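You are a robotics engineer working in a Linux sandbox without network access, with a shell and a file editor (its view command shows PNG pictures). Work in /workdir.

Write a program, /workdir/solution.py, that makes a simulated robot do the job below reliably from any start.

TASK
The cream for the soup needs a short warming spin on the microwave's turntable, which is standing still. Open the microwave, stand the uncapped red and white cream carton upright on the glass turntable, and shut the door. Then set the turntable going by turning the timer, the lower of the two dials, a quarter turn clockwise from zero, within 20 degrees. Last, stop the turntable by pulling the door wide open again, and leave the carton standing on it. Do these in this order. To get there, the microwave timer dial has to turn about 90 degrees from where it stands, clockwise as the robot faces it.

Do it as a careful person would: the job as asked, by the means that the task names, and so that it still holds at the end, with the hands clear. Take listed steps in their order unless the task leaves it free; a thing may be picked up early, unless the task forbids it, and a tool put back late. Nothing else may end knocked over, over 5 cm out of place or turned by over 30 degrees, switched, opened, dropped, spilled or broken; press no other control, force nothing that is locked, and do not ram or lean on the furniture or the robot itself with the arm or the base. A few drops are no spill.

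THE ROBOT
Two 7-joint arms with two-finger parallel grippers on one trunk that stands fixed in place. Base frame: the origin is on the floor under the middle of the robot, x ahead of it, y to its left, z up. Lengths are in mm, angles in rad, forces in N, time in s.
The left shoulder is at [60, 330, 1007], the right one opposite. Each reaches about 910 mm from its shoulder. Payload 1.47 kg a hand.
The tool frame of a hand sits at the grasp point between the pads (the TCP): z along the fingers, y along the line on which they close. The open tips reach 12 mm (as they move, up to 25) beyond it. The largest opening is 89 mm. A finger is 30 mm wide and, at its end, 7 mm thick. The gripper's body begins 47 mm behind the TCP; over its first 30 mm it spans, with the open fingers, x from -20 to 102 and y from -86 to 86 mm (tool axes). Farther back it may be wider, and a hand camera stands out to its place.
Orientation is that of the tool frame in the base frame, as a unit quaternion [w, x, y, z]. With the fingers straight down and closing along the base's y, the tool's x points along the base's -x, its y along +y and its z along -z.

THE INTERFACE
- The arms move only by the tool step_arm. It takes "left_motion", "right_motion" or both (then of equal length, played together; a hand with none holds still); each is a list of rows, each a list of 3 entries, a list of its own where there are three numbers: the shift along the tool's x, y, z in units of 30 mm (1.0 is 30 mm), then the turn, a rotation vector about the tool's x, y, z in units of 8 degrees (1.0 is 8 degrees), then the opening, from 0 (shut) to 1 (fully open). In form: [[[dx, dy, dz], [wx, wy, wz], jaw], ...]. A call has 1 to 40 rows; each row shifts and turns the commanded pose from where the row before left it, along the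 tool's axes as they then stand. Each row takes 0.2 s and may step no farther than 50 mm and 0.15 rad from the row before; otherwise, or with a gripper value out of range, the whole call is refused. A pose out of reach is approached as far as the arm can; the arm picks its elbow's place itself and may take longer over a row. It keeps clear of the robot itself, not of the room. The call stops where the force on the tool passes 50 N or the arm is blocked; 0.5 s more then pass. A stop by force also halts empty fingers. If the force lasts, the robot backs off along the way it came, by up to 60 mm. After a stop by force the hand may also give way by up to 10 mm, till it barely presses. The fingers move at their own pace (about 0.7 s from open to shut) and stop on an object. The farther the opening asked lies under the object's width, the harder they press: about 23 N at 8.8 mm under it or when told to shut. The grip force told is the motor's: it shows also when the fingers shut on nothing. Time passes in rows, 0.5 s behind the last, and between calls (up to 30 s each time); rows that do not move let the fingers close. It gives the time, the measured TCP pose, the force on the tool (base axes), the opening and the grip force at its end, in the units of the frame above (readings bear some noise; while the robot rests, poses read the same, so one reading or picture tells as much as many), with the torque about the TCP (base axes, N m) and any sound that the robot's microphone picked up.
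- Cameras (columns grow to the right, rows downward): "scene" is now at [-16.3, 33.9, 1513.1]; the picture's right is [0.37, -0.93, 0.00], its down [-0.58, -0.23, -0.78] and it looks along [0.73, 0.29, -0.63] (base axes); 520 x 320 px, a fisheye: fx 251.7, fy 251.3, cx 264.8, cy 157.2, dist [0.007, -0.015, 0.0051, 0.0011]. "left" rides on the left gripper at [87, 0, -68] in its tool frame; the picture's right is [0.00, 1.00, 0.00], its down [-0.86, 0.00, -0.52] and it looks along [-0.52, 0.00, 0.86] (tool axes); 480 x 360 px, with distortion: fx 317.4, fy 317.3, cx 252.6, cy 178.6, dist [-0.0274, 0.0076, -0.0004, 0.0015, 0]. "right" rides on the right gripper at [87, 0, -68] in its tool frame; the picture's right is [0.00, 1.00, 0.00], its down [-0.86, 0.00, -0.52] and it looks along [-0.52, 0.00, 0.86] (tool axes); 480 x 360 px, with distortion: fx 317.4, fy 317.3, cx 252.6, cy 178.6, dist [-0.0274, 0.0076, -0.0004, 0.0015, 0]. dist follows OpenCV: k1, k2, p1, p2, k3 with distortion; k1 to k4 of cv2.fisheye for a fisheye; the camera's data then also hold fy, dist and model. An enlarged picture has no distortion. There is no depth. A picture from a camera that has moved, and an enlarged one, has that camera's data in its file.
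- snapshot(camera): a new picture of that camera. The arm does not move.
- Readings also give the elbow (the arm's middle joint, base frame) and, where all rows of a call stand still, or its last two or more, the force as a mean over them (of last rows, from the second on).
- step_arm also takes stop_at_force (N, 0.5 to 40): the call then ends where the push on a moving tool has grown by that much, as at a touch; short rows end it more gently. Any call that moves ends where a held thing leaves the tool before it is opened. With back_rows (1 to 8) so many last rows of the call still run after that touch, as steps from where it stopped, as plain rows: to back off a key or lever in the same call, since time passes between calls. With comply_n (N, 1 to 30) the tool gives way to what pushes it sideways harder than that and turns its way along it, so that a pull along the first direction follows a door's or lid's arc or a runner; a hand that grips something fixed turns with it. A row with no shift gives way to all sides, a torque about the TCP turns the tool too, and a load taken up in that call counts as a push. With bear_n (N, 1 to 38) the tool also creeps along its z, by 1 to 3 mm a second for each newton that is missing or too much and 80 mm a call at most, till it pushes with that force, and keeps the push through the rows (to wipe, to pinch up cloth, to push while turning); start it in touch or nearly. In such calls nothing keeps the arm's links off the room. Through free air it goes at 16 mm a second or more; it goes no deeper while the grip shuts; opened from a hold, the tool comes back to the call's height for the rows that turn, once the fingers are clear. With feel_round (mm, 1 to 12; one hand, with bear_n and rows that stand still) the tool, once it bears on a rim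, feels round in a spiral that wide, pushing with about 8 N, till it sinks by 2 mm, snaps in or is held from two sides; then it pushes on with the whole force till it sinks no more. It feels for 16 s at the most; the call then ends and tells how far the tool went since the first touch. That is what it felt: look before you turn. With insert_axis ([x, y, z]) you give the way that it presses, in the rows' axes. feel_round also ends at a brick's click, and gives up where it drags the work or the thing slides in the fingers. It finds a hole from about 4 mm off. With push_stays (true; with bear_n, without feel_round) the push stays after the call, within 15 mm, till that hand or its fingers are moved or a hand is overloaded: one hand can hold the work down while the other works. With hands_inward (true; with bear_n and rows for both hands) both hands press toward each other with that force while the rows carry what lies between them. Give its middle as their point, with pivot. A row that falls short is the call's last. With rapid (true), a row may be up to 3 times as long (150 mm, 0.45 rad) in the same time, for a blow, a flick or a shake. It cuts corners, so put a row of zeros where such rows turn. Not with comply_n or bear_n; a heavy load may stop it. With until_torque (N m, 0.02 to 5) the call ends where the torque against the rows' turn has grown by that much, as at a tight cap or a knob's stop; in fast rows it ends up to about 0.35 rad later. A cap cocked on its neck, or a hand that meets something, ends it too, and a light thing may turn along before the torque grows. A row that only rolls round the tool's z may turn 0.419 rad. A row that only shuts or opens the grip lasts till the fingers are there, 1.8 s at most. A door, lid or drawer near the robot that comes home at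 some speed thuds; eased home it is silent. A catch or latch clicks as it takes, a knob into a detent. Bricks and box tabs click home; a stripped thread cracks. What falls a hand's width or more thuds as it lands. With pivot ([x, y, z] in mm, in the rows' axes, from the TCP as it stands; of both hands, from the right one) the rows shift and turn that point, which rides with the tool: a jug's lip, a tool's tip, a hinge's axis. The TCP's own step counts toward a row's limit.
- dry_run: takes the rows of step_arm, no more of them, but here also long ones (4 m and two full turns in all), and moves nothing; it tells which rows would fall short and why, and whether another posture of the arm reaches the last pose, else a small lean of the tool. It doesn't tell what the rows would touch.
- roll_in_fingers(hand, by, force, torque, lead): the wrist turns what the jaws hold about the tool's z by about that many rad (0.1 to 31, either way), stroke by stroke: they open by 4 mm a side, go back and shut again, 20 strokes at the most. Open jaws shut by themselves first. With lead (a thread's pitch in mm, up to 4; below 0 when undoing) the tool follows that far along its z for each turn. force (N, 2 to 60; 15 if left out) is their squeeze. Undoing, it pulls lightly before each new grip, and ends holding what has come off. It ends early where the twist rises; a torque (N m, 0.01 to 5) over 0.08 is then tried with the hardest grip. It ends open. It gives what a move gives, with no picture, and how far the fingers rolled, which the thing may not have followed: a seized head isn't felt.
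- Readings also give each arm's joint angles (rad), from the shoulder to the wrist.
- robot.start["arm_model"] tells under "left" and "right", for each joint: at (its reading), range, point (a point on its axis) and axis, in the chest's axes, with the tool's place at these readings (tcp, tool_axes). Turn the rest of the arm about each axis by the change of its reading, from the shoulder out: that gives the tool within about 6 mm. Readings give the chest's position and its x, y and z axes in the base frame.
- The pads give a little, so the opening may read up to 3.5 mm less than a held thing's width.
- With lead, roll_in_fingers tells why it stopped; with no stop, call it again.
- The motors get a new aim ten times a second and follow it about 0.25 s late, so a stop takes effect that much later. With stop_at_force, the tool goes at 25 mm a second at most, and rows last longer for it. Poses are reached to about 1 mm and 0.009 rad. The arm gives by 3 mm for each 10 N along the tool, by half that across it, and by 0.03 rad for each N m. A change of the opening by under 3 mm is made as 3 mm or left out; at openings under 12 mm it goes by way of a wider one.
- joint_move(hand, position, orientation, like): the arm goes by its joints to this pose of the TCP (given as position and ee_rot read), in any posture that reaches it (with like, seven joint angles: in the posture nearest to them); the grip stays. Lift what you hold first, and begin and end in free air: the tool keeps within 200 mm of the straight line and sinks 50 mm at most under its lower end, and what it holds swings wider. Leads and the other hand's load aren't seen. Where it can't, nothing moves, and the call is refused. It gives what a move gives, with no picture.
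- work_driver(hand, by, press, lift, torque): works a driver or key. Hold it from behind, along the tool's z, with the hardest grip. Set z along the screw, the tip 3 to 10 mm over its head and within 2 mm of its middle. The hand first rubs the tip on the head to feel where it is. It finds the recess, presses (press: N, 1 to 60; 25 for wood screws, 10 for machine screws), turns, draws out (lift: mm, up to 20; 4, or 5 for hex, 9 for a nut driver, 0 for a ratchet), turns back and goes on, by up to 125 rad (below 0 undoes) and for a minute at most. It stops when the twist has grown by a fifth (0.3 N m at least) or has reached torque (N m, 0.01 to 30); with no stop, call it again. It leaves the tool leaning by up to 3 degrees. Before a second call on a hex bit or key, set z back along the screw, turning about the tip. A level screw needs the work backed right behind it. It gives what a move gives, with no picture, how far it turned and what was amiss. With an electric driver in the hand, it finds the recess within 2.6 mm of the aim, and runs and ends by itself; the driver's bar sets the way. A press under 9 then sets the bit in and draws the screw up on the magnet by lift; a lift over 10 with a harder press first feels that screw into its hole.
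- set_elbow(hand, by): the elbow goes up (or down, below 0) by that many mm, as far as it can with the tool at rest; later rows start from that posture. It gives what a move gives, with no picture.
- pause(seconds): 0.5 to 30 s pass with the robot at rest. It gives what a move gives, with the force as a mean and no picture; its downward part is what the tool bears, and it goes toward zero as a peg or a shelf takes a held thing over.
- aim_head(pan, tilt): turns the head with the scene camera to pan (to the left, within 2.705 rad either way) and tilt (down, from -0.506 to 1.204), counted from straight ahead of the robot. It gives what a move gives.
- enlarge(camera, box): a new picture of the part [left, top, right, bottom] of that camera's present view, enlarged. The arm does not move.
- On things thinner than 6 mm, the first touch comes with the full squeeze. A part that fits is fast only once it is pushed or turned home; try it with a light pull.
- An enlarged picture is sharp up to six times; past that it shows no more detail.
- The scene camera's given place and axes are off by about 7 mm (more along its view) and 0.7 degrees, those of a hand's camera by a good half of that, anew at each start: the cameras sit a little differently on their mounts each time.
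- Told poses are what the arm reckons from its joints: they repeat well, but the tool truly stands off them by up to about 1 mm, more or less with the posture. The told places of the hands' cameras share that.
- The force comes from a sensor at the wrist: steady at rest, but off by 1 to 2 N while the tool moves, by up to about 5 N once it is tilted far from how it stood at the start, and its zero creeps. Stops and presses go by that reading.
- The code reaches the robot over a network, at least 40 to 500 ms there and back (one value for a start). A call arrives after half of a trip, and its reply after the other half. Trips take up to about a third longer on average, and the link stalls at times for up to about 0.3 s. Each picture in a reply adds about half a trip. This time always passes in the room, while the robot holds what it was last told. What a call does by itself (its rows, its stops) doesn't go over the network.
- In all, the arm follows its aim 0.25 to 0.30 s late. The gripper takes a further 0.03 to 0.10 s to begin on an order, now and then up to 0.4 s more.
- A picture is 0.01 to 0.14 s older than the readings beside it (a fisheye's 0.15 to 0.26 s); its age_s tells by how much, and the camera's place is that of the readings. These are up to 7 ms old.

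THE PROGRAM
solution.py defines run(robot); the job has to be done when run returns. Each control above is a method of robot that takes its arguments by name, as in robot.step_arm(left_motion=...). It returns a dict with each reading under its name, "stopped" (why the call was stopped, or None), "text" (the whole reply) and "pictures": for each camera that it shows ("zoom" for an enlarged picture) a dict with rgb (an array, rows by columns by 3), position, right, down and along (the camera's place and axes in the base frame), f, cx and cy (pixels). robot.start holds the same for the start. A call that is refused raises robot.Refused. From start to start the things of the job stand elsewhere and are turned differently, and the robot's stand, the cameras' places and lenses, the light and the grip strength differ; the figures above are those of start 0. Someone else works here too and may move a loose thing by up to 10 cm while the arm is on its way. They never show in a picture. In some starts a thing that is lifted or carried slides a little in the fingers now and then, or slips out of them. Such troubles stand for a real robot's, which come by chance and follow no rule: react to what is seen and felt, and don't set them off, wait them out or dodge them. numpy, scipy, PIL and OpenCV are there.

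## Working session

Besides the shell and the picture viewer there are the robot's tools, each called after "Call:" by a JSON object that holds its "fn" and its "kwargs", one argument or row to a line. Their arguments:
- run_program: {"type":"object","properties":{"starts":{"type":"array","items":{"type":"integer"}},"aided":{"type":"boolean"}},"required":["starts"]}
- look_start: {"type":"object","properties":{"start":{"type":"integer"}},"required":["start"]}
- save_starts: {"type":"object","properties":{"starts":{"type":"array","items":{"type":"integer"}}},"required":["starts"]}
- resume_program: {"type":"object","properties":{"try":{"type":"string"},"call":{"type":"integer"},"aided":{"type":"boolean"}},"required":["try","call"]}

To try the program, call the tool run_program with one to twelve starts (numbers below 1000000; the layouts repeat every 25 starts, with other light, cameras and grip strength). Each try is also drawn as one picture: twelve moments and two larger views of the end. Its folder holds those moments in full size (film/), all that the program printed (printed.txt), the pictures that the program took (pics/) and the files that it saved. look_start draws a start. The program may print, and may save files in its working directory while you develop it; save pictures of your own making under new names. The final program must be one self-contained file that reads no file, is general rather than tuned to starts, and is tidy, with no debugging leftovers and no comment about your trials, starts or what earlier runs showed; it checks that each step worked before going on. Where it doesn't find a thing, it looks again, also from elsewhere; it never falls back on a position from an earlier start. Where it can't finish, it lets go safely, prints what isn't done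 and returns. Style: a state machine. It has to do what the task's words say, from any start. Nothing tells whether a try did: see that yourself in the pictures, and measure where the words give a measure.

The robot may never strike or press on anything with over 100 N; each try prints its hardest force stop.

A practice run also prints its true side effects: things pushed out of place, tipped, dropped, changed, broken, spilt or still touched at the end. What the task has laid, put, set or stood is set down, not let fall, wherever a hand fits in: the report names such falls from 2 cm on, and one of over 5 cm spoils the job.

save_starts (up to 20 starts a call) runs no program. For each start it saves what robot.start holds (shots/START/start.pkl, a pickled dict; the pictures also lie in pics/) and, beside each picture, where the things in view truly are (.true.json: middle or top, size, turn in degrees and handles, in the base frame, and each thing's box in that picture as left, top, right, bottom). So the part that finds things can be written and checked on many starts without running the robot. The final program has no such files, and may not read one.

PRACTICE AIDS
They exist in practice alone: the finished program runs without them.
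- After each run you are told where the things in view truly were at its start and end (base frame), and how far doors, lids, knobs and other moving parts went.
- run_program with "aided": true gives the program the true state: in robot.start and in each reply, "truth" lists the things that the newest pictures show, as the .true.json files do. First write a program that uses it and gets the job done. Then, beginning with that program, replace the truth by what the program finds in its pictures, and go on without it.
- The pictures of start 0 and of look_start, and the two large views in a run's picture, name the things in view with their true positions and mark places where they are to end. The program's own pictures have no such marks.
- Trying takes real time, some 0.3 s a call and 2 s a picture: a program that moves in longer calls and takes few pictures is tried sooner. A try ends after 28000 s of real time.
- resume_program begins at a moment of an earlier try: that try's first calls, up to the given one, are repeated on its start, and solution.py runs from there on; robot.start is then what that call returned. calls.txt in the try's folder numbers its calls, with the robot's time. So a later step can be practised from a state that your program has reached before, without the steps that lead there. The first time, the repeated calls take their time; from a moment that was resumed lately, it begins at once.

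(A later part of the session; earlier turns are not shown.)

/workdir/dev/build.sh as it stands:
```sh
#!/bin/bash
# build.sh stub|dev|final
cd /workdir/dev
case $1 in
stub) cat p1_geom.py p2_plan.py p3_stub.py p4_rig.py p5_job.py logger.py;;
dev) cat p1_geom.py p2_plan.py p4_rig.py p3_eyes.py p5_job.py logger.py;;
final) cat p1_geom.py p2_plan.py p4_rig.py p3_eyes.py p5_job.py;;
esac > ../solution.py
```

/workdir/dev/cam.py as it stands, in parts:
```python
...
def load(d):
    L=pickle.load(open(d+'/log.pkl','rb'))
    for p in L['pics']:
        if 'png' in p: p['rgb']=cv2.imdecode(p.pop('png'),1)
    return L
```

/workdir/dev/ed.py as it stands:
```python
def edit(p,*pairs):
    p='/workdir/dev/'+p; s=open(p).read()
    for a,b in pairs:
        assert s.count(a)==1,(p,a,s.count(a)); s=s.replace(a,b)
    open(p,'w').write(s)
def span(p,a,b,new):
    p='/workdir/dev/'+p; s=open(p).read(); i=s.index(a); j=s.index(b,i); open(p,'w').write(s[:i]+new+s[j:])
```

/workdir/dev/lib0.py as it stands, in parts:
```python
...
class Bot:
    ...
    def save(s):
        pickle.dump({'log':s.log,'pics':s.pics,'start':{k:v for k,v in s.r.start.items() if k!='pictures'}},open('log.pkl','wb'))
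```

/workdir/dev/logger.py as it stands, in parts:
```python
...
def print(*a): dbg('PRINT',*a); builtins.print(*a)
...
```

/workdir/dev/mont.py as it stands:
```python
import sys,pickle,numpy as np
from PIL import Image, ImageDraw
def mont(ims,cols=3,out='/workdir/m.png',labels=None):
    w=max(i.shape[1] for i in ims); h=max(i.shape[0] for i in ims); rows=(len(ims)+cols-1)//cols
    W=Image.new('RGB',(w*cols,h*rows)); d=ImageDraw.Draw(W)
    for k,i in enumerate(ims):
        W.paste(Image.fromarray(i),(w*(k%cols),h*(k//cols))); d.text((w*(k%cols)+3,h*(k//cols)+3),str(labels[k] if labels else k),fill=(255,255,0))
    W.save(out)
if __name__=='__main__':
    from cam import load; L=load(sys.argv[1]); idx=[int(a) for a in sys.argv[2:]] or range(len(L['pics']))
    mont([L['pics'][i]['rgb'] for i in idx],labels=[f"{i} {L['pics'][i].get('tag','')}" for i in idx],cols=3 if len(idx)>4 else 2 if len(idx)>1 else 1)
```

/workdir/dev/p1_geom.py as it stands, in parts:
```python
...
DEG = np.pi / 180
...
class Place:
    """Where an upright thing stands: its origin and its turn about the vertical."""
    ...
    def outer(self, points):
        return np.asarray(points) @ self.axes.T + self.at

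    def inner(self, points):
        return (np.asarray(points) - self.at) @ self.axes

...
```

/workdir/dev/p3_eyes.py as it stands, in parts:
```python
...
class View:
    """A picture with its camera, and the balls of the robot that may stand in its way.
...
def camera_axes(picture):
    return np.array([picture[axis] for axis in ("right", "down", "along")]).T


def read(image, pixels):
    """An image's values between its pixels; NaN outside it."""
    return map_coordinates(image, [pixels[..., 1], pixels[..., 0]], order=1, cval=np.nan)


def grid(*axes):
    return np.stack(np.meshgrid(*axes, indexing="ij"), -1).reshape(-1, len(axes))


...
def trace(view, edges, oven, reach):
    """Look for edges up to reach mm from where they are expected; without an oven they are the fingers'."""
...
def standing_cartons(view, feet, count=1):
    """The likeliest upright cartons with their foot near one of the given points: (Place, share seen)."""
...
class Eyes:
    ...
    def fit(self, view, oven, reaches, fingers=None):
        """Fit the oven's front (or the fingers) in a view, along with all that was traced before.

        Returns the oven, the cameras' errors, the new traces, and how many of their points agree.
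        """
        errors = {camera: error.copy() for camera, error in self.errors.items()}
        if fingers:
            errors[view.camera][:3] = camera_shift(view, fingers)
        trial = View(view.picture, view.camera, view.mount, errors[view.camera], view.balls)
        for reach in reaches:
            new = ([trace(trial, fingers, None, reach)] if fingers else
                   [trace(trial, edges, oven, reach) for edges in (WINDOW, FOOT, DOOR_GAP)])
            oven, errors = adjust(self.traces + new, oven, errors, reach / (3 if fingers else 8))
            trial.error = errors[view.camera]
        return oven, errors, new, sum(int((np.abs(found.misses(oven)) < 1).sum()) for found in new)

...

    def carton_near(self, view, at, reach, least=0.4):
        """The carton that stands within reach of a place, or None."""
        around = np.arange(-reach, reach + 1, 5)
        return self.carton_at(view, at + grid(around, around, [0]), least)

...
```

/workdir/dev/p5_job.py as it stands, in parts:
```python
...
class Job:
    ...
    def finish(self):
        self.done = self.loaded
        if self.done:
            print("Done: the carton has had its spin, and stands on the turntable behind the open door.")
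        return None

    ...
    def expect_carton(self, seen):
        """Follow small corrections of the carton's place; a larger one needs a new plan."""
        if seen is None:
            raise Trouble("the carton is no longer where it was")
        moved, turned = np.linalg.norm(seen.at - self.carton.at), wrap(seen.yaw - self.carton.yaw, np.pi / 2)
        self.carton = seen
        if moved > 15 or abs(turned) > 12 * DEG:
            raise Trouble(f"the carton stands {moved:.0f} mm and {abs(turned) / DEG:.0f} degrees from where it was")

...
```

View /workdir/m.png

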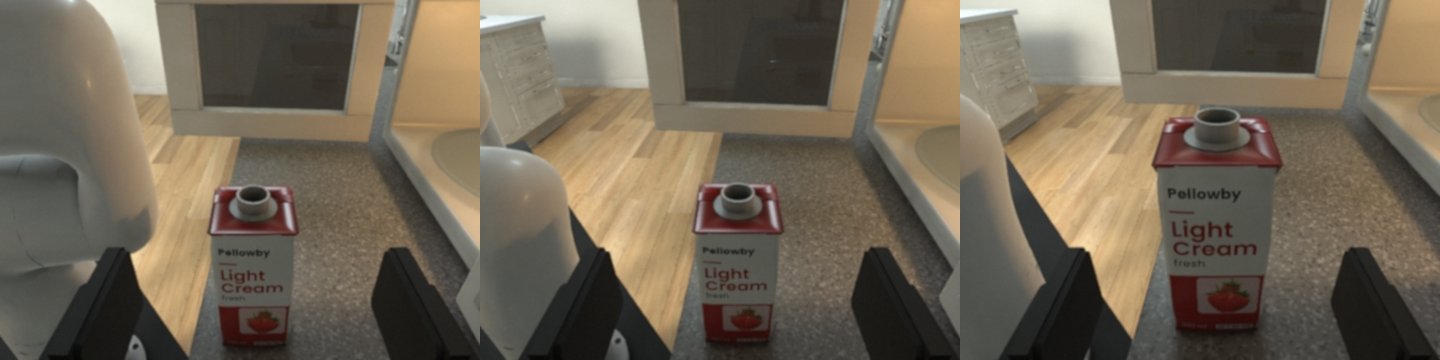

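```bash
cd /workdir; cat > t.py <<'E'
exec(open('/workdir/dev/rp.py').read())
from PIL import Image
d='runs/020_start77711/pics/'
oven=Place(np.array([573.,-349,910]),-45*DEG); ims=[]
for n in ('124','166','169','171'):
    p={k:np.array(v) if isinstance(v,list) else v for k,v in json.load(open(d+n+'_right.json')).items()}; p['rgb']=np.array(Image.open(d+n+'_right.png').convert('RGB'))
    v=View(p,'right',camera_axes(p),np.zeros(6),None)
    around=np.arange(-120,121,5)
    r=standing_cartons(v,oven.outer(np.array([-175,-365,0])+grid(around,around,[0])),3)
    print(n,[(oven.inner(a.at).round(1),round((a.yaw-oven.yaw)/DEG),round(s,2)) for a,s in r])
    ims.append(np.dstack([v.redness*255]*3).astype(np.uint8))
Image.fromarray(np.hstack(ims[:3])).save('m.png')
E
python t.py; cat dev/st.py; python dev/st.py '01[34]_start*' 2>&1 | tail -30
```

```text
124 [(array([-173. , -365.3,   -3. ]), 184, np.float64(0.4)), (array([-172.4, -366.1,   -2.4]), 76, np.float64(0.28)), (array([-162. , -477.1,    1.8]), 153, np.float64(0.36))]
166 [(array([-172.8, -364.5,   -3.6]), 184, np.float64(0.45)), (array([-172.3, -368.1,   -0.4]), 94, np.float64(0.3)), (array([-163.2, -473.9,   -0.6]), 154, np.float64(0.39))]
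169 [(array([-172.4, -363.5,   -4.8]), 186, np.float64(0.58)), (array([-172.3, -367.6,   -2.7]), 94, np.float64(0.39)), (array([-159. , -484. ,   -0.4]), 75, np.float64(0.23))]
171 [(array([-173.1, -362.7,   -6.1]), 184, np.float64(0.48)), (array([-173.4, -377.2,   -2.3]), 92, np.float64(0.21)), (array([-183.1, -476. ,   -0.2]), 194, np.float64(0.21))]
exec(open('/workdir/dev/rp.py').read())
import collections
S=collections.defaultdict(list)
for d in sorted(sum([glob.glob('runs/'+a) for a in sys.argv[1:]],[])):
    L=pickle.load(open(d+'/log.pkl','rb')); state=''; last=None; legn=0
    for line in open(d+'/debug.txt'):
        w=line.split()
        if len(w)<3: continue
        if w[1]=='==': state=w[2]; legn=0; continue
        if not w[2].startswith('#'): continue
        p=L['pics'][int(w[2][1:])]; cam='scene' if p['cam']=='scene' else 'hand'
        if w[1]=='door_scores': S['door %s'%('open' if int(w[3])>45 else 'shut')].append((float(w[4]),d[5:],w[3]))
        if w[1]=='ridge_angle': S['ridge '+cam].append((float(w[4]),d[5:],w[3]))
        if w[1]=='standing_cartons':
            sh=[float(x) for x in re.findall(r'\), (-?[\d.]+)\]',line)]; last=sh[0]
            if len(sh)>1: S['counter coarse'].append((sh[0],d[5:],sh))
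        if w[1]=='carton_at':
            k='none' if 'None' in line else 'plate' if ' 52. ]' in line else 'counter'
            S['at %s %s %s'%(cam,k,state if cam=='hand' else '')].append((-last if k=='none' else last,d[5:],w[2]))
        if w[1]=='carton_sag':
            a,b=eval(line[line.index('['):]); S['sag share '+state].append((b,d[5:],w[2])); S['-sag %s %d'%(state,legn)].append((-a,d[5:])); legn+=1
        if w[1]=='learn' and w[3]=='False': S['learn false'].append((0,d[5:],w[2],w[4],w[5]))
for k in sorted(S): v=sorted(S[k]); print(k,len(v),'median',v[len(v)//2][0],v[:5])
-sag load_carton 0 25 median -0.94 [(-19.07, '014_start129'), (-2.15, '014_start127'), (-2.0, '014_start114'), (-2.0, '014_start126'), (-1.66, '013_start15')]
-sag load_carton 1 24 median -1.58 [(-4.43, '013_start16'), (-3.22, '013_start17'), (-2.47, '013_start18'), (-2.34, '013_start9'), (-2.02, '013_start22')]
-sag load_carton 2 24 median -1.1 [(-6.08, '014_start129'), (-3.02, '013_start17'), (-2.35, '014_start127'), (-2.26, '013_start24'), (-1.89, '014_start114')]
-sag shift_carton 0 26 median -0.35 [(-19.64, '014_start125'), (-8.24, '014_start114'), (-6.7, '014_start129'), (-6.66, '014_start126'), (-2.8, '014_start129')]
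-sag shift_carton 1 25 median -0.25 [(-13.02, '014_start129'), (-8.39, '014_start114'), (-6.79, '014_start126'), (-3.09, '013_start24'), (-2.57, '014_start125')]
-sag shift_carton 2 24 median -0.81 [(-7.63, '014_start114'), (-6.19, '014_start126'), (-2.46, '014_start129'), (-2.36, '014_start125'), (-2.29, '013_start13')]
-sag shift_carton 3 24 median -0.71 [(-6.61, '014_start114'), (-6.39, '014_start126'), (-2.92, '013_start24'), (-2.55, '013_start13'), (-2.34, '014_start125')]
at hand counter load_carton 75 median 0.76 [(0.53, '014_start125', '#40'), (0.57, '014_start119', '#32'), (0.58, '014_start111', '#32'), (0.59, '014_start120', '#32'), (0.65, '013_start16', '#32')]
at hand counter shift_carton 78 median 0.97 [(0.89, '013_start16', '#13'), (0.89, '014_start118', '#13'), (0.9, '013_start18', '#13'), (0.91, '013_start22', '#13'), (0.91, '014_start128', '#13')]
at scene counter  100 median 0.88 [(0.61, '013_start15', '#24'), (0.75, '013_start17', '#8'), (0.76, '013_start22', '#39'), (0.76, '014_start120', '#24'), (0.77, '013_start9', '#29')]
at scene none  27 median -0.0 [(-0.4, '013_start14', '#24'), (-0.32, '013_start14', '#25'), (-0.0, '013_start13', '#28'), (-0.0, '013_start14', '#29'), (-0.0, '013_start15', '#28')]
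at scene plate  46 median 0.8 [(0.46, '013_start21', '#52'), (0.48, '014_start111', '#52'), (0.55, '013_start13', '#39'), (0.55, '013_start13', '#52'), (0.56, '014_start127', '#39')]
counter coarse 99 median 0.5 [(0.17, '013_start14', [0.17, 0.17, 0.1]), (0.29, '013_start15', [0.29, 0.2, 0.17]), (0.32, '013_start9', [0.32, 0.18, 0.17]), (0.34, '014_start127', [0.34, 0.21, 0.17]), (0.36, '013_start18', [0.36, 0.19, 0.18])]
door open 73 median 0.57 [(0.28, '014_start129', '93'), (0.28, '014_start129', '93'), (0.29, '014_start129', '93'), (0.34, '014_start129', '92'), (0.39, '013_start14', '92')]
door shut 98 median 0.85 [(0.61, '014_start111', '0'), (0.64, '013_start18', '0'), (0.64, '013_start23', '0'), (0.64, '014_start127', '0'), (0.66, '013_start14', '0')]
learn false 7 median 0 [(0, '013_start17', '#22', 'left', '([652.4'), (0, '013_start17', '#48', 'left', '([652.4'), (0, '013_start3', '#48', 'left', '([603.2'), (0, '014_start111', '#48', 'right', '(['), (0, '014_start120', '#48', 'right', '([')]
ridge hand 48 median 30.8 [(8.6, '014_start114', '97'), (9.7, '014_start130', '97'), (11.9, '014_start129', '97'), (15.7, '013_start23', '0'), (16.0, '013_start15', '96')]
sag share load_carton 73 median 0.63 [(0.44, '014_start118', '#33'), (0.45, '013_start15', '#34'), (0.45, '013_start21', '#34'), (0.45, '013_start22', '#34'), (0.46, '013_start14', '#35')]
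sag share shift_carton 99 median 0.92 [(0.84, '014_start120', '#16'), (0.84, '014_start120', '#17'), (0.86, '014_start114', '#16'), (0.88, '014_start112', '#17'), (0.88, '014_start114', '#15')]
```

View /workdir/m.png

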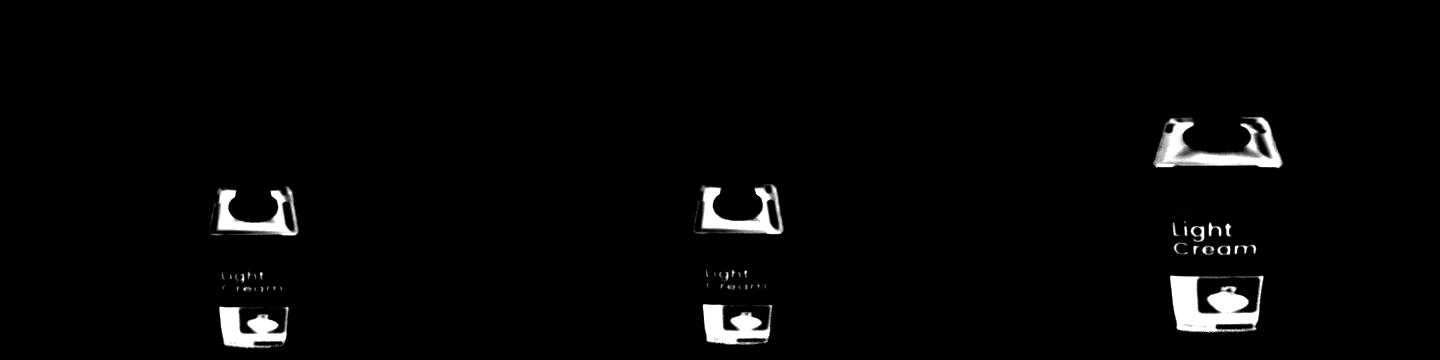

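```bash
cd /workdir; cat > tt.py <<'E'
exec(open('/workdir/dev/ed.py').read())
edit('p3_eyes.py',('def carton_near(self, view, at, reach, least=0.4):\n        """The carton that stands within reach of a place, or None."""',
 'def carton_near(self, view, at, reach, least=0.25):\n        """The carton that stands within reach of a place and shows that share of its outline, or None."""'),
 ('trial = View(','shifted = View('),('trace(trial, fingers','trace(shifted, fingers'),('trace(trial, edges','trace(shifted, edges'),('trial.error','shifted.error'))
edit('p5_job.py',('and stands on the turntable behind the open door.','and stands on the turntable with the door wide open.'),
 ('the carton is no longer where it was','the carton was not seen where it had been'))
E
python tt.py; dev/build.sh final; diff solution.py dev/final_018.py; awk 'length>120' solution.py; python -c "import solution"; rm -rf __pycache__
```

```text
1156c1156
<         shifted = View(view.picture, view.camera, view.mount, errors[view.camera], view.balls)
---
>         trial = View(view.picture, view.camera, view.mount, errors[view.camera], view.balls)
1158,1159c1158,1159
<             new = ([trace(shifted, fingers, None, reach)] if fingers else
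<                    [trace(shifted, edges, oven, reach) for edges in (WINDOW, FOOT, DOOR_GAP)])
---
>             new = ([trace(trial, fingers, None, reach)] if fingers else
>                    [trace(trial, edges, oven, reach) for edges in (WINDOW, FOOT, DOOR_GAP)])
1161c1161
<             shifted.error = errors[view.camera]
---
>             trial.error = errors[view.camera]
1213,1214c1213,1214
<     def carton_near(self, view, at, reach, least=0.25):
<         """The carton that stands within reach of a place and shows that share of its outline, or None."""
---
>     def carton_near(self, view, at, reach, least=0.4):
>         """The carton that stands within reach of a place, or None."""
1418c1418
<             print("Done: the carton has had its spin, and stands on the turntable with the door wide open.")
---
>             print("Done: the carton has had its spin, and stands on the turntable behind the open door.")
1553c1553
<             raise Trouble("the carton was not seen where it had been")
---
>             raise Trouble("the carton is no longer where it was")
```

Call:
{"fn": "run_program", "kwargs": {
  "starts": [61011,61012,61019,61020,61000,61002,61004,61006,61009,61013,61016,61021]
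}}

```text
start 61011: the program ran to its end; ended at 420 s after 245 calls; force stops 0; side effects: none; picture: runs/021_start61011/film.png
truly, at the start (base frame, mm): microwave door middle [461.0, -481.0, 1051.0], turned to 0.0 degrees (shut 0.0, open 100.0); light cream carton middle [614.0, -110.0, 976.0], turned -1.0 degrees; microwave turntable middle [572.0, -604.0, 958.0], turned to 0.0 degrees (shut 0.0, open 90.0)
truly, at the end (base frame, mm): microwave door middle [445.0, -234.0, 1051.0], turned to 91.9 degrees (shut 0.0, open 100.0); light cream carton middle [566.0, -591.0, 1028.0], turned -112.0 degrees; microwave plate top [572.0, -604.0, 962.0], turned -143.0 degrees; microwave timer dial middle [279.0, -624.0, 1007.0], turned to 87.6 degrees (shut 0.0, open 300.0); microwave power dial middle [279.0, -624.0, 1104.0], turned to 180.0 degrees (shut 0.0, open 180.0)
truly, parts that move: microwave door turns from 0 (shut) to 100 (open) degrees: 0 at the start, 0 to 92 on the way, 91.9 at the end; microwave turntable turns from 0 (shut) to 90 (open) degrees: 0 at the start, 0 to 1431.8 on the way, 1431.8 at the end; microwave timer dial turns from 0 (shut) to 300 (open) degrees: 0 at the start, 0 to 98.2 on the way, 87.6 at the end; microwave power dial turns from 0 (shut) to 180 (open) degrees: 180 at the start, 180 to 180 on the way, 180 at the end
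Trouble in load_carton: the carton has slipped in the fingers
Done: the carton has had its spin, and stands on the turntable with the door wide open.

start 61012: the program ran to its end; ended at 334 s after 209 calls; force stops 0; side effects: none; picture: runs/021_start61012/film.png
truly, at the start (base frame, mm): microwave door middle [497.0, -445.0, 1051.0], turned to 0.0 degrees (shut 0.0, open 100.0); light cream carton middle [612.0, -166.0, 976.0], turned -20.0 degrees; microwave timer dial middle [315.0, -588.0, 1007.0], turned to 0.0 degrees (shut 0.0, open 300.0); microwave power dial middle [315.0, -588.0, 1104.0], turned to 180.0 degrees (shut 0.0, open 180.0)
truly, at the end (base frame, mm): microwave door middle [481.0, -198.0, 1051.0], turned to 92.1 degrees (shut 0.0, open 100.0); light cream carton middle [607.0, -570.0, 1028.0], turned 102.0 degrees; microwave plate top [607.0, -569.0, 962.0], turned 28.0 degrees; microwave timer dial middle [315.0, -588.0, 1007.0], turned to 89.1 degrees (shut 0.0, open 300.0); microwave power dial middle [315.0, -588.0, 1104.0], turned to 180.0 degrees (shut 0.0, open 180.0)
truly, parts that move: microwave door turns from 0 (shut) to 100 (open) degrees: 0 at the start, 0 to 92.2 on the way, 92.1 at the end; microwave timer dial turns from 0 (shut) to 300 (open) degrees: 0 at the start, 0 to 98.6 on the way, 89.1 at the end; microwave power dial turns from 0 (shut) to 180 (open) degrees: 180 at the start, 180 to 180 on the way, 180 at the end; microwave turntable turns from 0 (shut) to 90 (open) degrees: 0 at the start, 0 to 1243.1 on the way, 1243.1 at the end
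Done: the carton has had its spin, and stands on the turntable with the door wide open.

start 61019: the program ran to its end; ended at 310 s after 197 calls; force stops 0; side effects: none; picture: runs/021_start61019/film.png
truly, at the start (base frame, mm): microwave door middle [461.0, -481.0, 1051.0], turned to 0.0 degrees (shut 0.0, open 100.0); light cream carton middle [609.0, -98.0, 976.0], turned 94.0 degrees; microwave turntable middle [572.0, -604.0, 958.0], turned to 0.0 degrees (shut 0.0, open 90.0)
truly, at the end (base frame, mm): microwave door middle [445.0, -234.0, 1051.0], turned to 91.9 degrees (shut 0.0, open 100.0); light cream carton middle [568.0, -594.0, 1028.0], turned -18.0 degrees; microwave plate top [572.0, -604.0, 962.0], turned -139.0 degrees; microwave timer dial middle [279.0, -624.0, 1007.0], turned to 91.4 degrees (shut 0.0, open 300.0); microwave power dial middle [279.0, -624.0, 1104.0], turned to 180.0 degrees (shut 0.0, open 180.0)
truly, parts that move: microwave door turns from 0 (shut) to 100 (open) degrees: 0 at the start, 0 to 91.9 on the way, 91.9 at the end; microwave turntable turns from 0 (shut) to 90 (open) degrees: 0 at the start, 0 to 1076.1 on the way, 1076.1 at the end; microwave timer dial turns from 0 (shut) to 300 (open) degrees: 0 at the start, 0 to 99.1 on the way, 91.4 at the end; microwave power dial turns from 0 (shut) to 180 (open) degrees: 180 at the start, 180 to 180 on the way, 180 at the end
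Done: the carton has had its spin, and stands on the turntable with the door wide open.

start 61020: the program ran to its end; ended at 356 s after 236 calls; force stops 0; side effects: none; picture: runs/021_start61020/film.png
truly, at the start (base frame, mm): microwave door middle [461.0, -481.0, 1051.0], turned to 0.0 degrees (shut 0.0, open 100.0); light cream carton middle [519.0, -198.0, 976.0], turned -133.0 degrees; microwave timer dial middle [279.0, -624.0, 1007.0], turned to 0.0 degrees (shut 0.0, open 300.0); microwave turntable middle [572.0, -604.0, 958.0], turned to 0.0 degrees (shut 0.0, open 90.0)
truly, at the end (base frame, mm): microwave door middle [445.0, -233.0, 1051.0], turned to 92.1 degrees (shut 0.0, open 100.0); light cream carton middle [556.0, -604.0, 1028.0], turned -151.0 degrees; microwave plate top [572.0, -604.0, 962.0], turned -91.0 degrees; microwave timer dial middle [279.0, -624.0, 1007.0], turned to 90.2 degrees (shut 0.0, open 300.0); microwave power dial middle [279.0, -624.0, 1104.0], turned to 180.0 degrees (shut 0.0, open 180.0)
truly, parts that move: microwave door turns from 0 (shut) to 100 (open) degrees: 0 at the start, 0 to 92.1 on the way, 92.1 at the end; microwave timer dial turns from 0 (shut) to 300 (open) degrees: 0 at the start, 0 to 98.7 on the way, 90.2 at the end; microwave turntable turns from 0 (shut) to 90 (open) degrees: 0 at the start, 0 to 1123.6 on the way, 1123.6 at the end; microwave power dial turns from 0 (shut) to 180 (open) degrees: 180 at the start, 180 to 180 on the way, 180 at the end
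Trouble in load_carton: the carton has slipped in the fingers
Done: the carton has had its spin, and stands on the turntable with the door wide open.

start 61000: the program ran to its end; ended at 298 s after 175 calls; force stops 0; side effects: none; picture: runs/021_start61000/film.png
truly, at the start (base frame, mm): microwave door middle [666.0, 86.0, 1051.0], turned to 0.0 degrees (shut 0.0, open 100.0); light cream carton middle [534.0, 443.0, 976.0], turned -101.0 degrees; microwave timer dial middle [638.0, -143.0, 1007.0], turned to 0.0 degrees (shut 0.0, open 300.0); microwave power dial middle [638.0, -143.0, 1104.0], turned to 180.0 degrees (shut 0.0, open 180.0)
truly, at the end (base frame, mm): microwave door middle [480.0, 252.0, 1051.0], turned to 92.5 degrees (shut 0.0, open 100.0); light cream carton middle [830.0, 79.0, 1028.0], turned 46.0 degrees; microwave plate top [831.0, 78.0, 962.0], turned 55.0 degrees; microwave timer dial middle [638.0, -143.0, 1007.0], turned to 89.1 degrees (shut 0.0, open 300.0)
truly, parts that move: microwave door turns from 0 (shut) to 100 (open) degrees: 0 at the start, 0 to 92.5 on the way, 92.5 at the end; microwave timer dial turns from 0 (shut) to 300 (open) degrees: 0 at the start, 0 to 98.2 on the way, 89.1 at the end; microwave power dial turns from 0 (shut) to 180 (open) degrees: 180 at the start, 180 to 180 on the way, 180 at the end; microwave turntable turns from 0 (shut) to 90 (open) degrees: 0 at the start, 0 to 1224.6 on the way, 1224.6 at the end
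Done: the carton has had its spin, and stands on the turntable with the door wide open.

start 61002: the program ran to its end; ended at 281 s after 168 calls; force stops 0; side effects: none; picture: runs/021_start61002/film.png
truly, at the start (base frame, mm): microwave door middle [666.0, 36.0, 1051.0], turned to 0.0 degrees (shut 0.0, open 100.0); light cream carton middle [639.0, 439.0, 976.0], turned 151.0 degrees; microwave plate top [831.0, 28.0, 962.0], turned -90.0 degrees; microwave timer dial middle [639.0, -193.0, 1007.0], turned to 0.0 degrees (shut 0.0, open 300.0); microwave power dial middle [639.0, -193.0, 1104.0], turned to 180.0 degrees (shut 0.0, open 180.0)
truly, at the end (base frame, mm): microwave door middle [480.0, 200.0, 1051.0], turned to 91.8 degrees (shut 0.0, open 100.0); light cream carton middle [829.0, 28.0, 1028.0], turned -175.0 degrees; microwave plate top [831.0, 28.0, 962.0], turned -77.0 degrees; microwave timer dial middle [639.0, -193.0, 1007.0], turned to 90.7 degrees (shut 0.0, open 300.0)
truly, parts that move: microwave door turns from 0 (shut) to 100 (open) degrees: 0 at the start, 0 to 92.2 on the way, 91.8 at the end; microwave timer dial turns from 0 (shut) to 300 (open) degrees: 0 at the start, 0 to 98.6 on the way, 90.7 at the end; microwave power dial turns from 0 (shut) to 180 (open) degrees: 180 at the start, 180 to 180 on the way, 180 at the end; microwave turntable turns from 0 (shut) to 90 (open) degrees: 0 at the start, 0 to 1093.3 on the way, 1093.3 at the end
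Done: the carton has had its spin, and stands on the turntable with the door wide open.

start 61004: the program ran to its end; ended at 298 s after 170 calls; force stops 0; side effects: none; picture: runs/021_start61004/film.png
truly, at the start (base frame, mm): microwave door middle [666.0, -64.0, 1051.0], turned to 0.0 degrees (shut 0.0, open 100.0); light cream carton middle [553.0, 220.0, 976.0], turned -31.0 degrees; microwave timer dial middle [639.0, -293.0, 1007.0], turned to 0.0 degrees (shut 0.0, open 300.0); microwave power dial middle [639.0, -293.0, 1104.0], turned to 180.0 degrees (shut 0.0, open 180.0)
truly, at the end (base frame, mm): microwave door middle [480.0, 98.0, 1051.0], turned to 91.4 degrees (shut 0.0, open 100.0); light cream carton middle [832.0, -75.0, 1028.0], turned 74.0 degrees; microwave plate top [832.0, -72.0, 962.0], turned 0.0 degrees; microwave timer dial middle [639.0, -293.0, 1007.0], turned to 89.6 degrees (shut 0.0, open 300.0)
truly, parts that move: microwave door turns from 0 (shut) to 100 (open) degrees: 0 at the start, 0 to 91.4 on the way, 91.4 at the end; microwave timer dial turns from 0 (shut) to 300 (open) degrees: 0 at the start, 0 to 98.3 on the way, 89.6 at the end; microwave power dial turns from 0 (shut) to 180 (open) degrees: 180 at the start, 180 to 180 on the way, 180 at the end; microwave turntable turns from 0 (shut) to 90 (open) degrees: 0 at the start, 0 to 1170.5 on the way, 1170.5 at the end
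Trouble in shift_carton: the carton has slipped in the fingers
Done: the carton has had its spin, and stands on the turntable with the door wide open.

start 61006: the program ran to its end; ended at 289 s after 175 calls; force stops 0; side effects: none; picture: runs/021_start61006/film.png
truly, at the start (base frame, mm): microwave door middle [616.0, 36.0, 1051.0], turned to 0.0 degrees (shut 0.0, open 100.0); light cream carton middle [562.0, 436.0, 976.0], turned 172.0 degrees; microwave timer dial middle [588.0, -193.0, 1007.0], turned to 0.0 degrees (shut 0.0, open 300.0); microwave power dial middle [588.0, -193.0, 1104.0], turned to 180.0 degrees (shut 0.0, open 180.0)
truly, at the end (base frame, mm): microwave door middle [430.0, 200.0, 1051.0], turned to 91.9 degrees (shut 0.0, open 100.0); light cream carton middle [782.0, 28.0, 1028.0], turned -11.0 degrees; microwave plate top [781.0, 28.0, 962.0], turned 96.0 degrees; microwave timer dial middle [588.0, -193.0, 1007.0], turned to 88.7 degrees (shut 0.0, open 300.0)
truly, parts that move: microwave door turns from 0 (shut) to 100 (open) degrees: 0 at the start, 0 to 92 on the way, 91.9 at the end; microwave timer dial turns from 0 (shut) to 300 (open) degrees: 0 at the start, 0 to 98 on the way, 88.7 at the end; microwave power dial turns from 0 (shut) to 180 (open) degrees: 180 at the start, 180 to 180 on the way, 180 at the end; microwave turntable turns from 0 (shut) to 90 (open) degrees: 0 at the start, 0 to 1265.5 on the way, 1265.5 at the end
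Done: the carton has had its spin, and stands on the turntable with the door wide open.

start 61009: the program ran to its end; ended at 277 s after 175 calls; force stops 0; side effects: none; picture: runs/021_start61009/film.png
truly, at the start (base frame, mm): microwave door middle [666.0, -64.0, 1051.0], turned to 0.0 degrees (shut 0.0, open 100.0); light cream carton middle [593.0, 366.0, 976.0], turned 68.0 degrees; microwave timer dial middle [638.0, -293.0, 1007.0], turned to 0.0 degrees (shut 0.0, open 300.0); microwave power dial middle [638.0, -293.0, 1104.0], turned to 180.0 degrees (shut 0.0, open 180.0)
truly, at the end (base frame, mm): microwave door middle [480.0, 98.0, 1051.0], turned to 91.3 degrees (shut 0.0, open 100.0); light cream carton middle [831.0, -73.0, 1028.0], turned 13.0 degrees; microwave plate top [831.0, -72.0, 962.0], turned -151.0 degrees; microwave timer dial middle [638.0, -293.0, 1007.0], turned to 90.9 degrees (shut 0.0, open 300.0)
truly, parts that move: microwave door turns from 0 (shut) to 100 (open) degrees: 0 at the start, 0 to 91.6 on the way, 91.3 at the end; microwave timer dial turns from 0 (shut) to 300 (open) degrees: 0 at the start, 0 to 98.4 on the way, 90.9 at the end; microwave power dial turns from 0 (shut) to 180 (open) degrees: 180 at the start, 180 to 180 on the way, 180 at the end; microwave turntable turns from 0 (shut) to 90 (open) degrees: 0 at the start, 0 to 1018.7 on the way, 1018.7 at the end
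Trouble in set_timer: the posture that the arm has taken leaves too little room
Done: the carton has had its spin, and stands on the turntable with the door wide open.

start 61013: the program ran to its end; ended at 272 s after 180 calls; force stops 0; side effects: none; picture: runs/021_start61013/film.png
truly, at the start (base frame, mm): microwave door middle [616.0, -14.0, 1051.0], turned to 0.0 degrees (shut 0.0, open 100.0); light cream carton middle [586.0, 256.0, 976.0], turned -48.0 degrees; microwave plate top [782.0, -22.0, 962.0], turned -90.0 degrees; microwave timer dial middle [589.0, -243.0, 1007.0], turned to 0.0 degrees (shut 0.0, open 300.0); microwave power dial middle [589.0, -243.0, 1104.0], turned to 180.0 degrees (shut 0.0, open 180.0)
truly, at the end (base frame, mm): microwave door middle [430.0, 150.0, 1051.0], turned to 91.9 degrees (shut 0.0, open 100.0); light cream carton middle [783.0, -20.0, 1028.0], turned -146.0 degrees; microwave plate top [782.0, -22.0, 962.0], turned 140.0 degrees; microwave timer dial middle [589.0, -243.0, 1007.0], turned to 89.5 degrees (shut 0.0, open 300.0)
truly, parts that move: microwave door turns from 0 (shut) to 100 (open) degrees: 0 at the start, 0 to 92 on the way, 91.9 at the end; microwave timer dial turns from 0 (shut) to 300 (open) degrees: 0 at the start, 0 to 99.4 on the way, 89.5 at the end; microwave power dial turns from 0 (shut) to 180 (open) degrees: 180 at the start, 180 to 180 on the way, 180 at the end; microwave turntable turns from 0 (shut) to 90 (open) degrees: 0 at the start, -0.2 to 1309.5 on the way, 1309.5 at the end
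Done: the carton has had its spin, and stands on the turntable with the door wide open.

start 61016: the program ran to its end; ended at 259 s after 168 calls; force stops 0; side effects: none; picture: runs/021_start61016/film.png
truly, at the start (base frame, mm): microwave door middle [666.0, 36.0, 1051.0], turned to 0.0 degrees (shut 0.0, open 100.0); light cream carton middle [515.0, 293.0, 976.0], turned 34.0 degrees; microwave timer dial middle [639.0, -193.0, 1007.0], turned to 0.0 degrees (shut 0.0, open 300.0); microwave power dial middle [639.0, -193.0, 1104.0], turned to 180.0 degrees (shut 0.0, open 180.0)
truly, at the end (base frame, mm): microwave door middle [480.0, 200.0, 1051.0], turned to 92.1 degrees (shut 0.0, open 100.0); light cream carton middle [833.0, 27.0, 1028.0], turned 32.0 degrees; microwave plate top [831.0, 28.0, 962.0], turned -131.0 degrees; microwave timer dial middle [639.0, -193.0, 1007.0], turned to 90.5 degrees (shut 0.0, open 300.0)
truly, parts that move: microwave door turns from 0 (shut) to 100 (open) degrees: 0 at the start, 0 to 92.5 on the way, 92.1 at the end; microwave timer dial turns from 0 (shut) to 300 (open) degrees: 0 at the start, 0 to 98 on the way, 90.5 at the end; microwave power dial turns from 0 (shut) to 180 (open) degrees: 180 at the start, 180 to 180 on the way, 180 at the end; microwave turntable turns from 0 (shut) to 90 (open) degrees: 0 at the start, 0 to 1039.2 on the way, 1039.2 at the end
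Done: the carton has had its spin, and stands on the turntable with the door wide open.

start 61021: the program ran to its end; ended at 274 s after 180 calls; force stops 0; side effects: none; picture: runs/021_start61021/film.png
truly, at the start (base frame, mm): microwave door middle [616.0, 36.0, 1051.0], turned to 0.0 degrees (shut 0.0, open 100.0); light cream carton middle [512.0, 360.0, 976.0], turned -147.0 degrees; microwave timer dial middle [588.0, -193.0, 1007.0], turned to 0.0 degrees (shut 0.0, open 300.0); microwave power dial middle [588.0, -193.0, 1104.0], turned to 180.0 degrees (shut 0.0, open 180.0)
truly, at the end (base frame, mm): microwave door middle [430.0, 200.0, 1051.0], turned to 92.1 degrees (shut 0.0, open 100.0); light cream carton middle [782.0, 29.0, 1028.0], turned -24.0 degrees; microwave plate top [781.0, 28.0, 962.0], turned -7.0 degrees; microwave timer dial middle [588.0, -193.0, 1007.0], turned to 89.8 degrees (shut 0.0, open 300.0)
truly, parts that move: microwave door turns from 0 (shut) to 100 (open) degrees: 0 at the start, 0 to 92.2 on the way, 92.1 at the end; microwave timer dial turns from 0 (shut) to 300 (open) degrees: 0 at the start, 0 to 98.2 on the way, 89.8 at the end; microwave power dial turns from 0 (shut) to 180 (open) degrees: 180 at the start, 180 to 180 on the way, 180 at the end; microwave turntable turns from 0 (shut) to 90 (open) degrees: 0 at the start, 0 to 1162.6 on the way, 1162.6 at the end
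Done: the carton has had its spin, and stands on the turntable with the door wide open.
```

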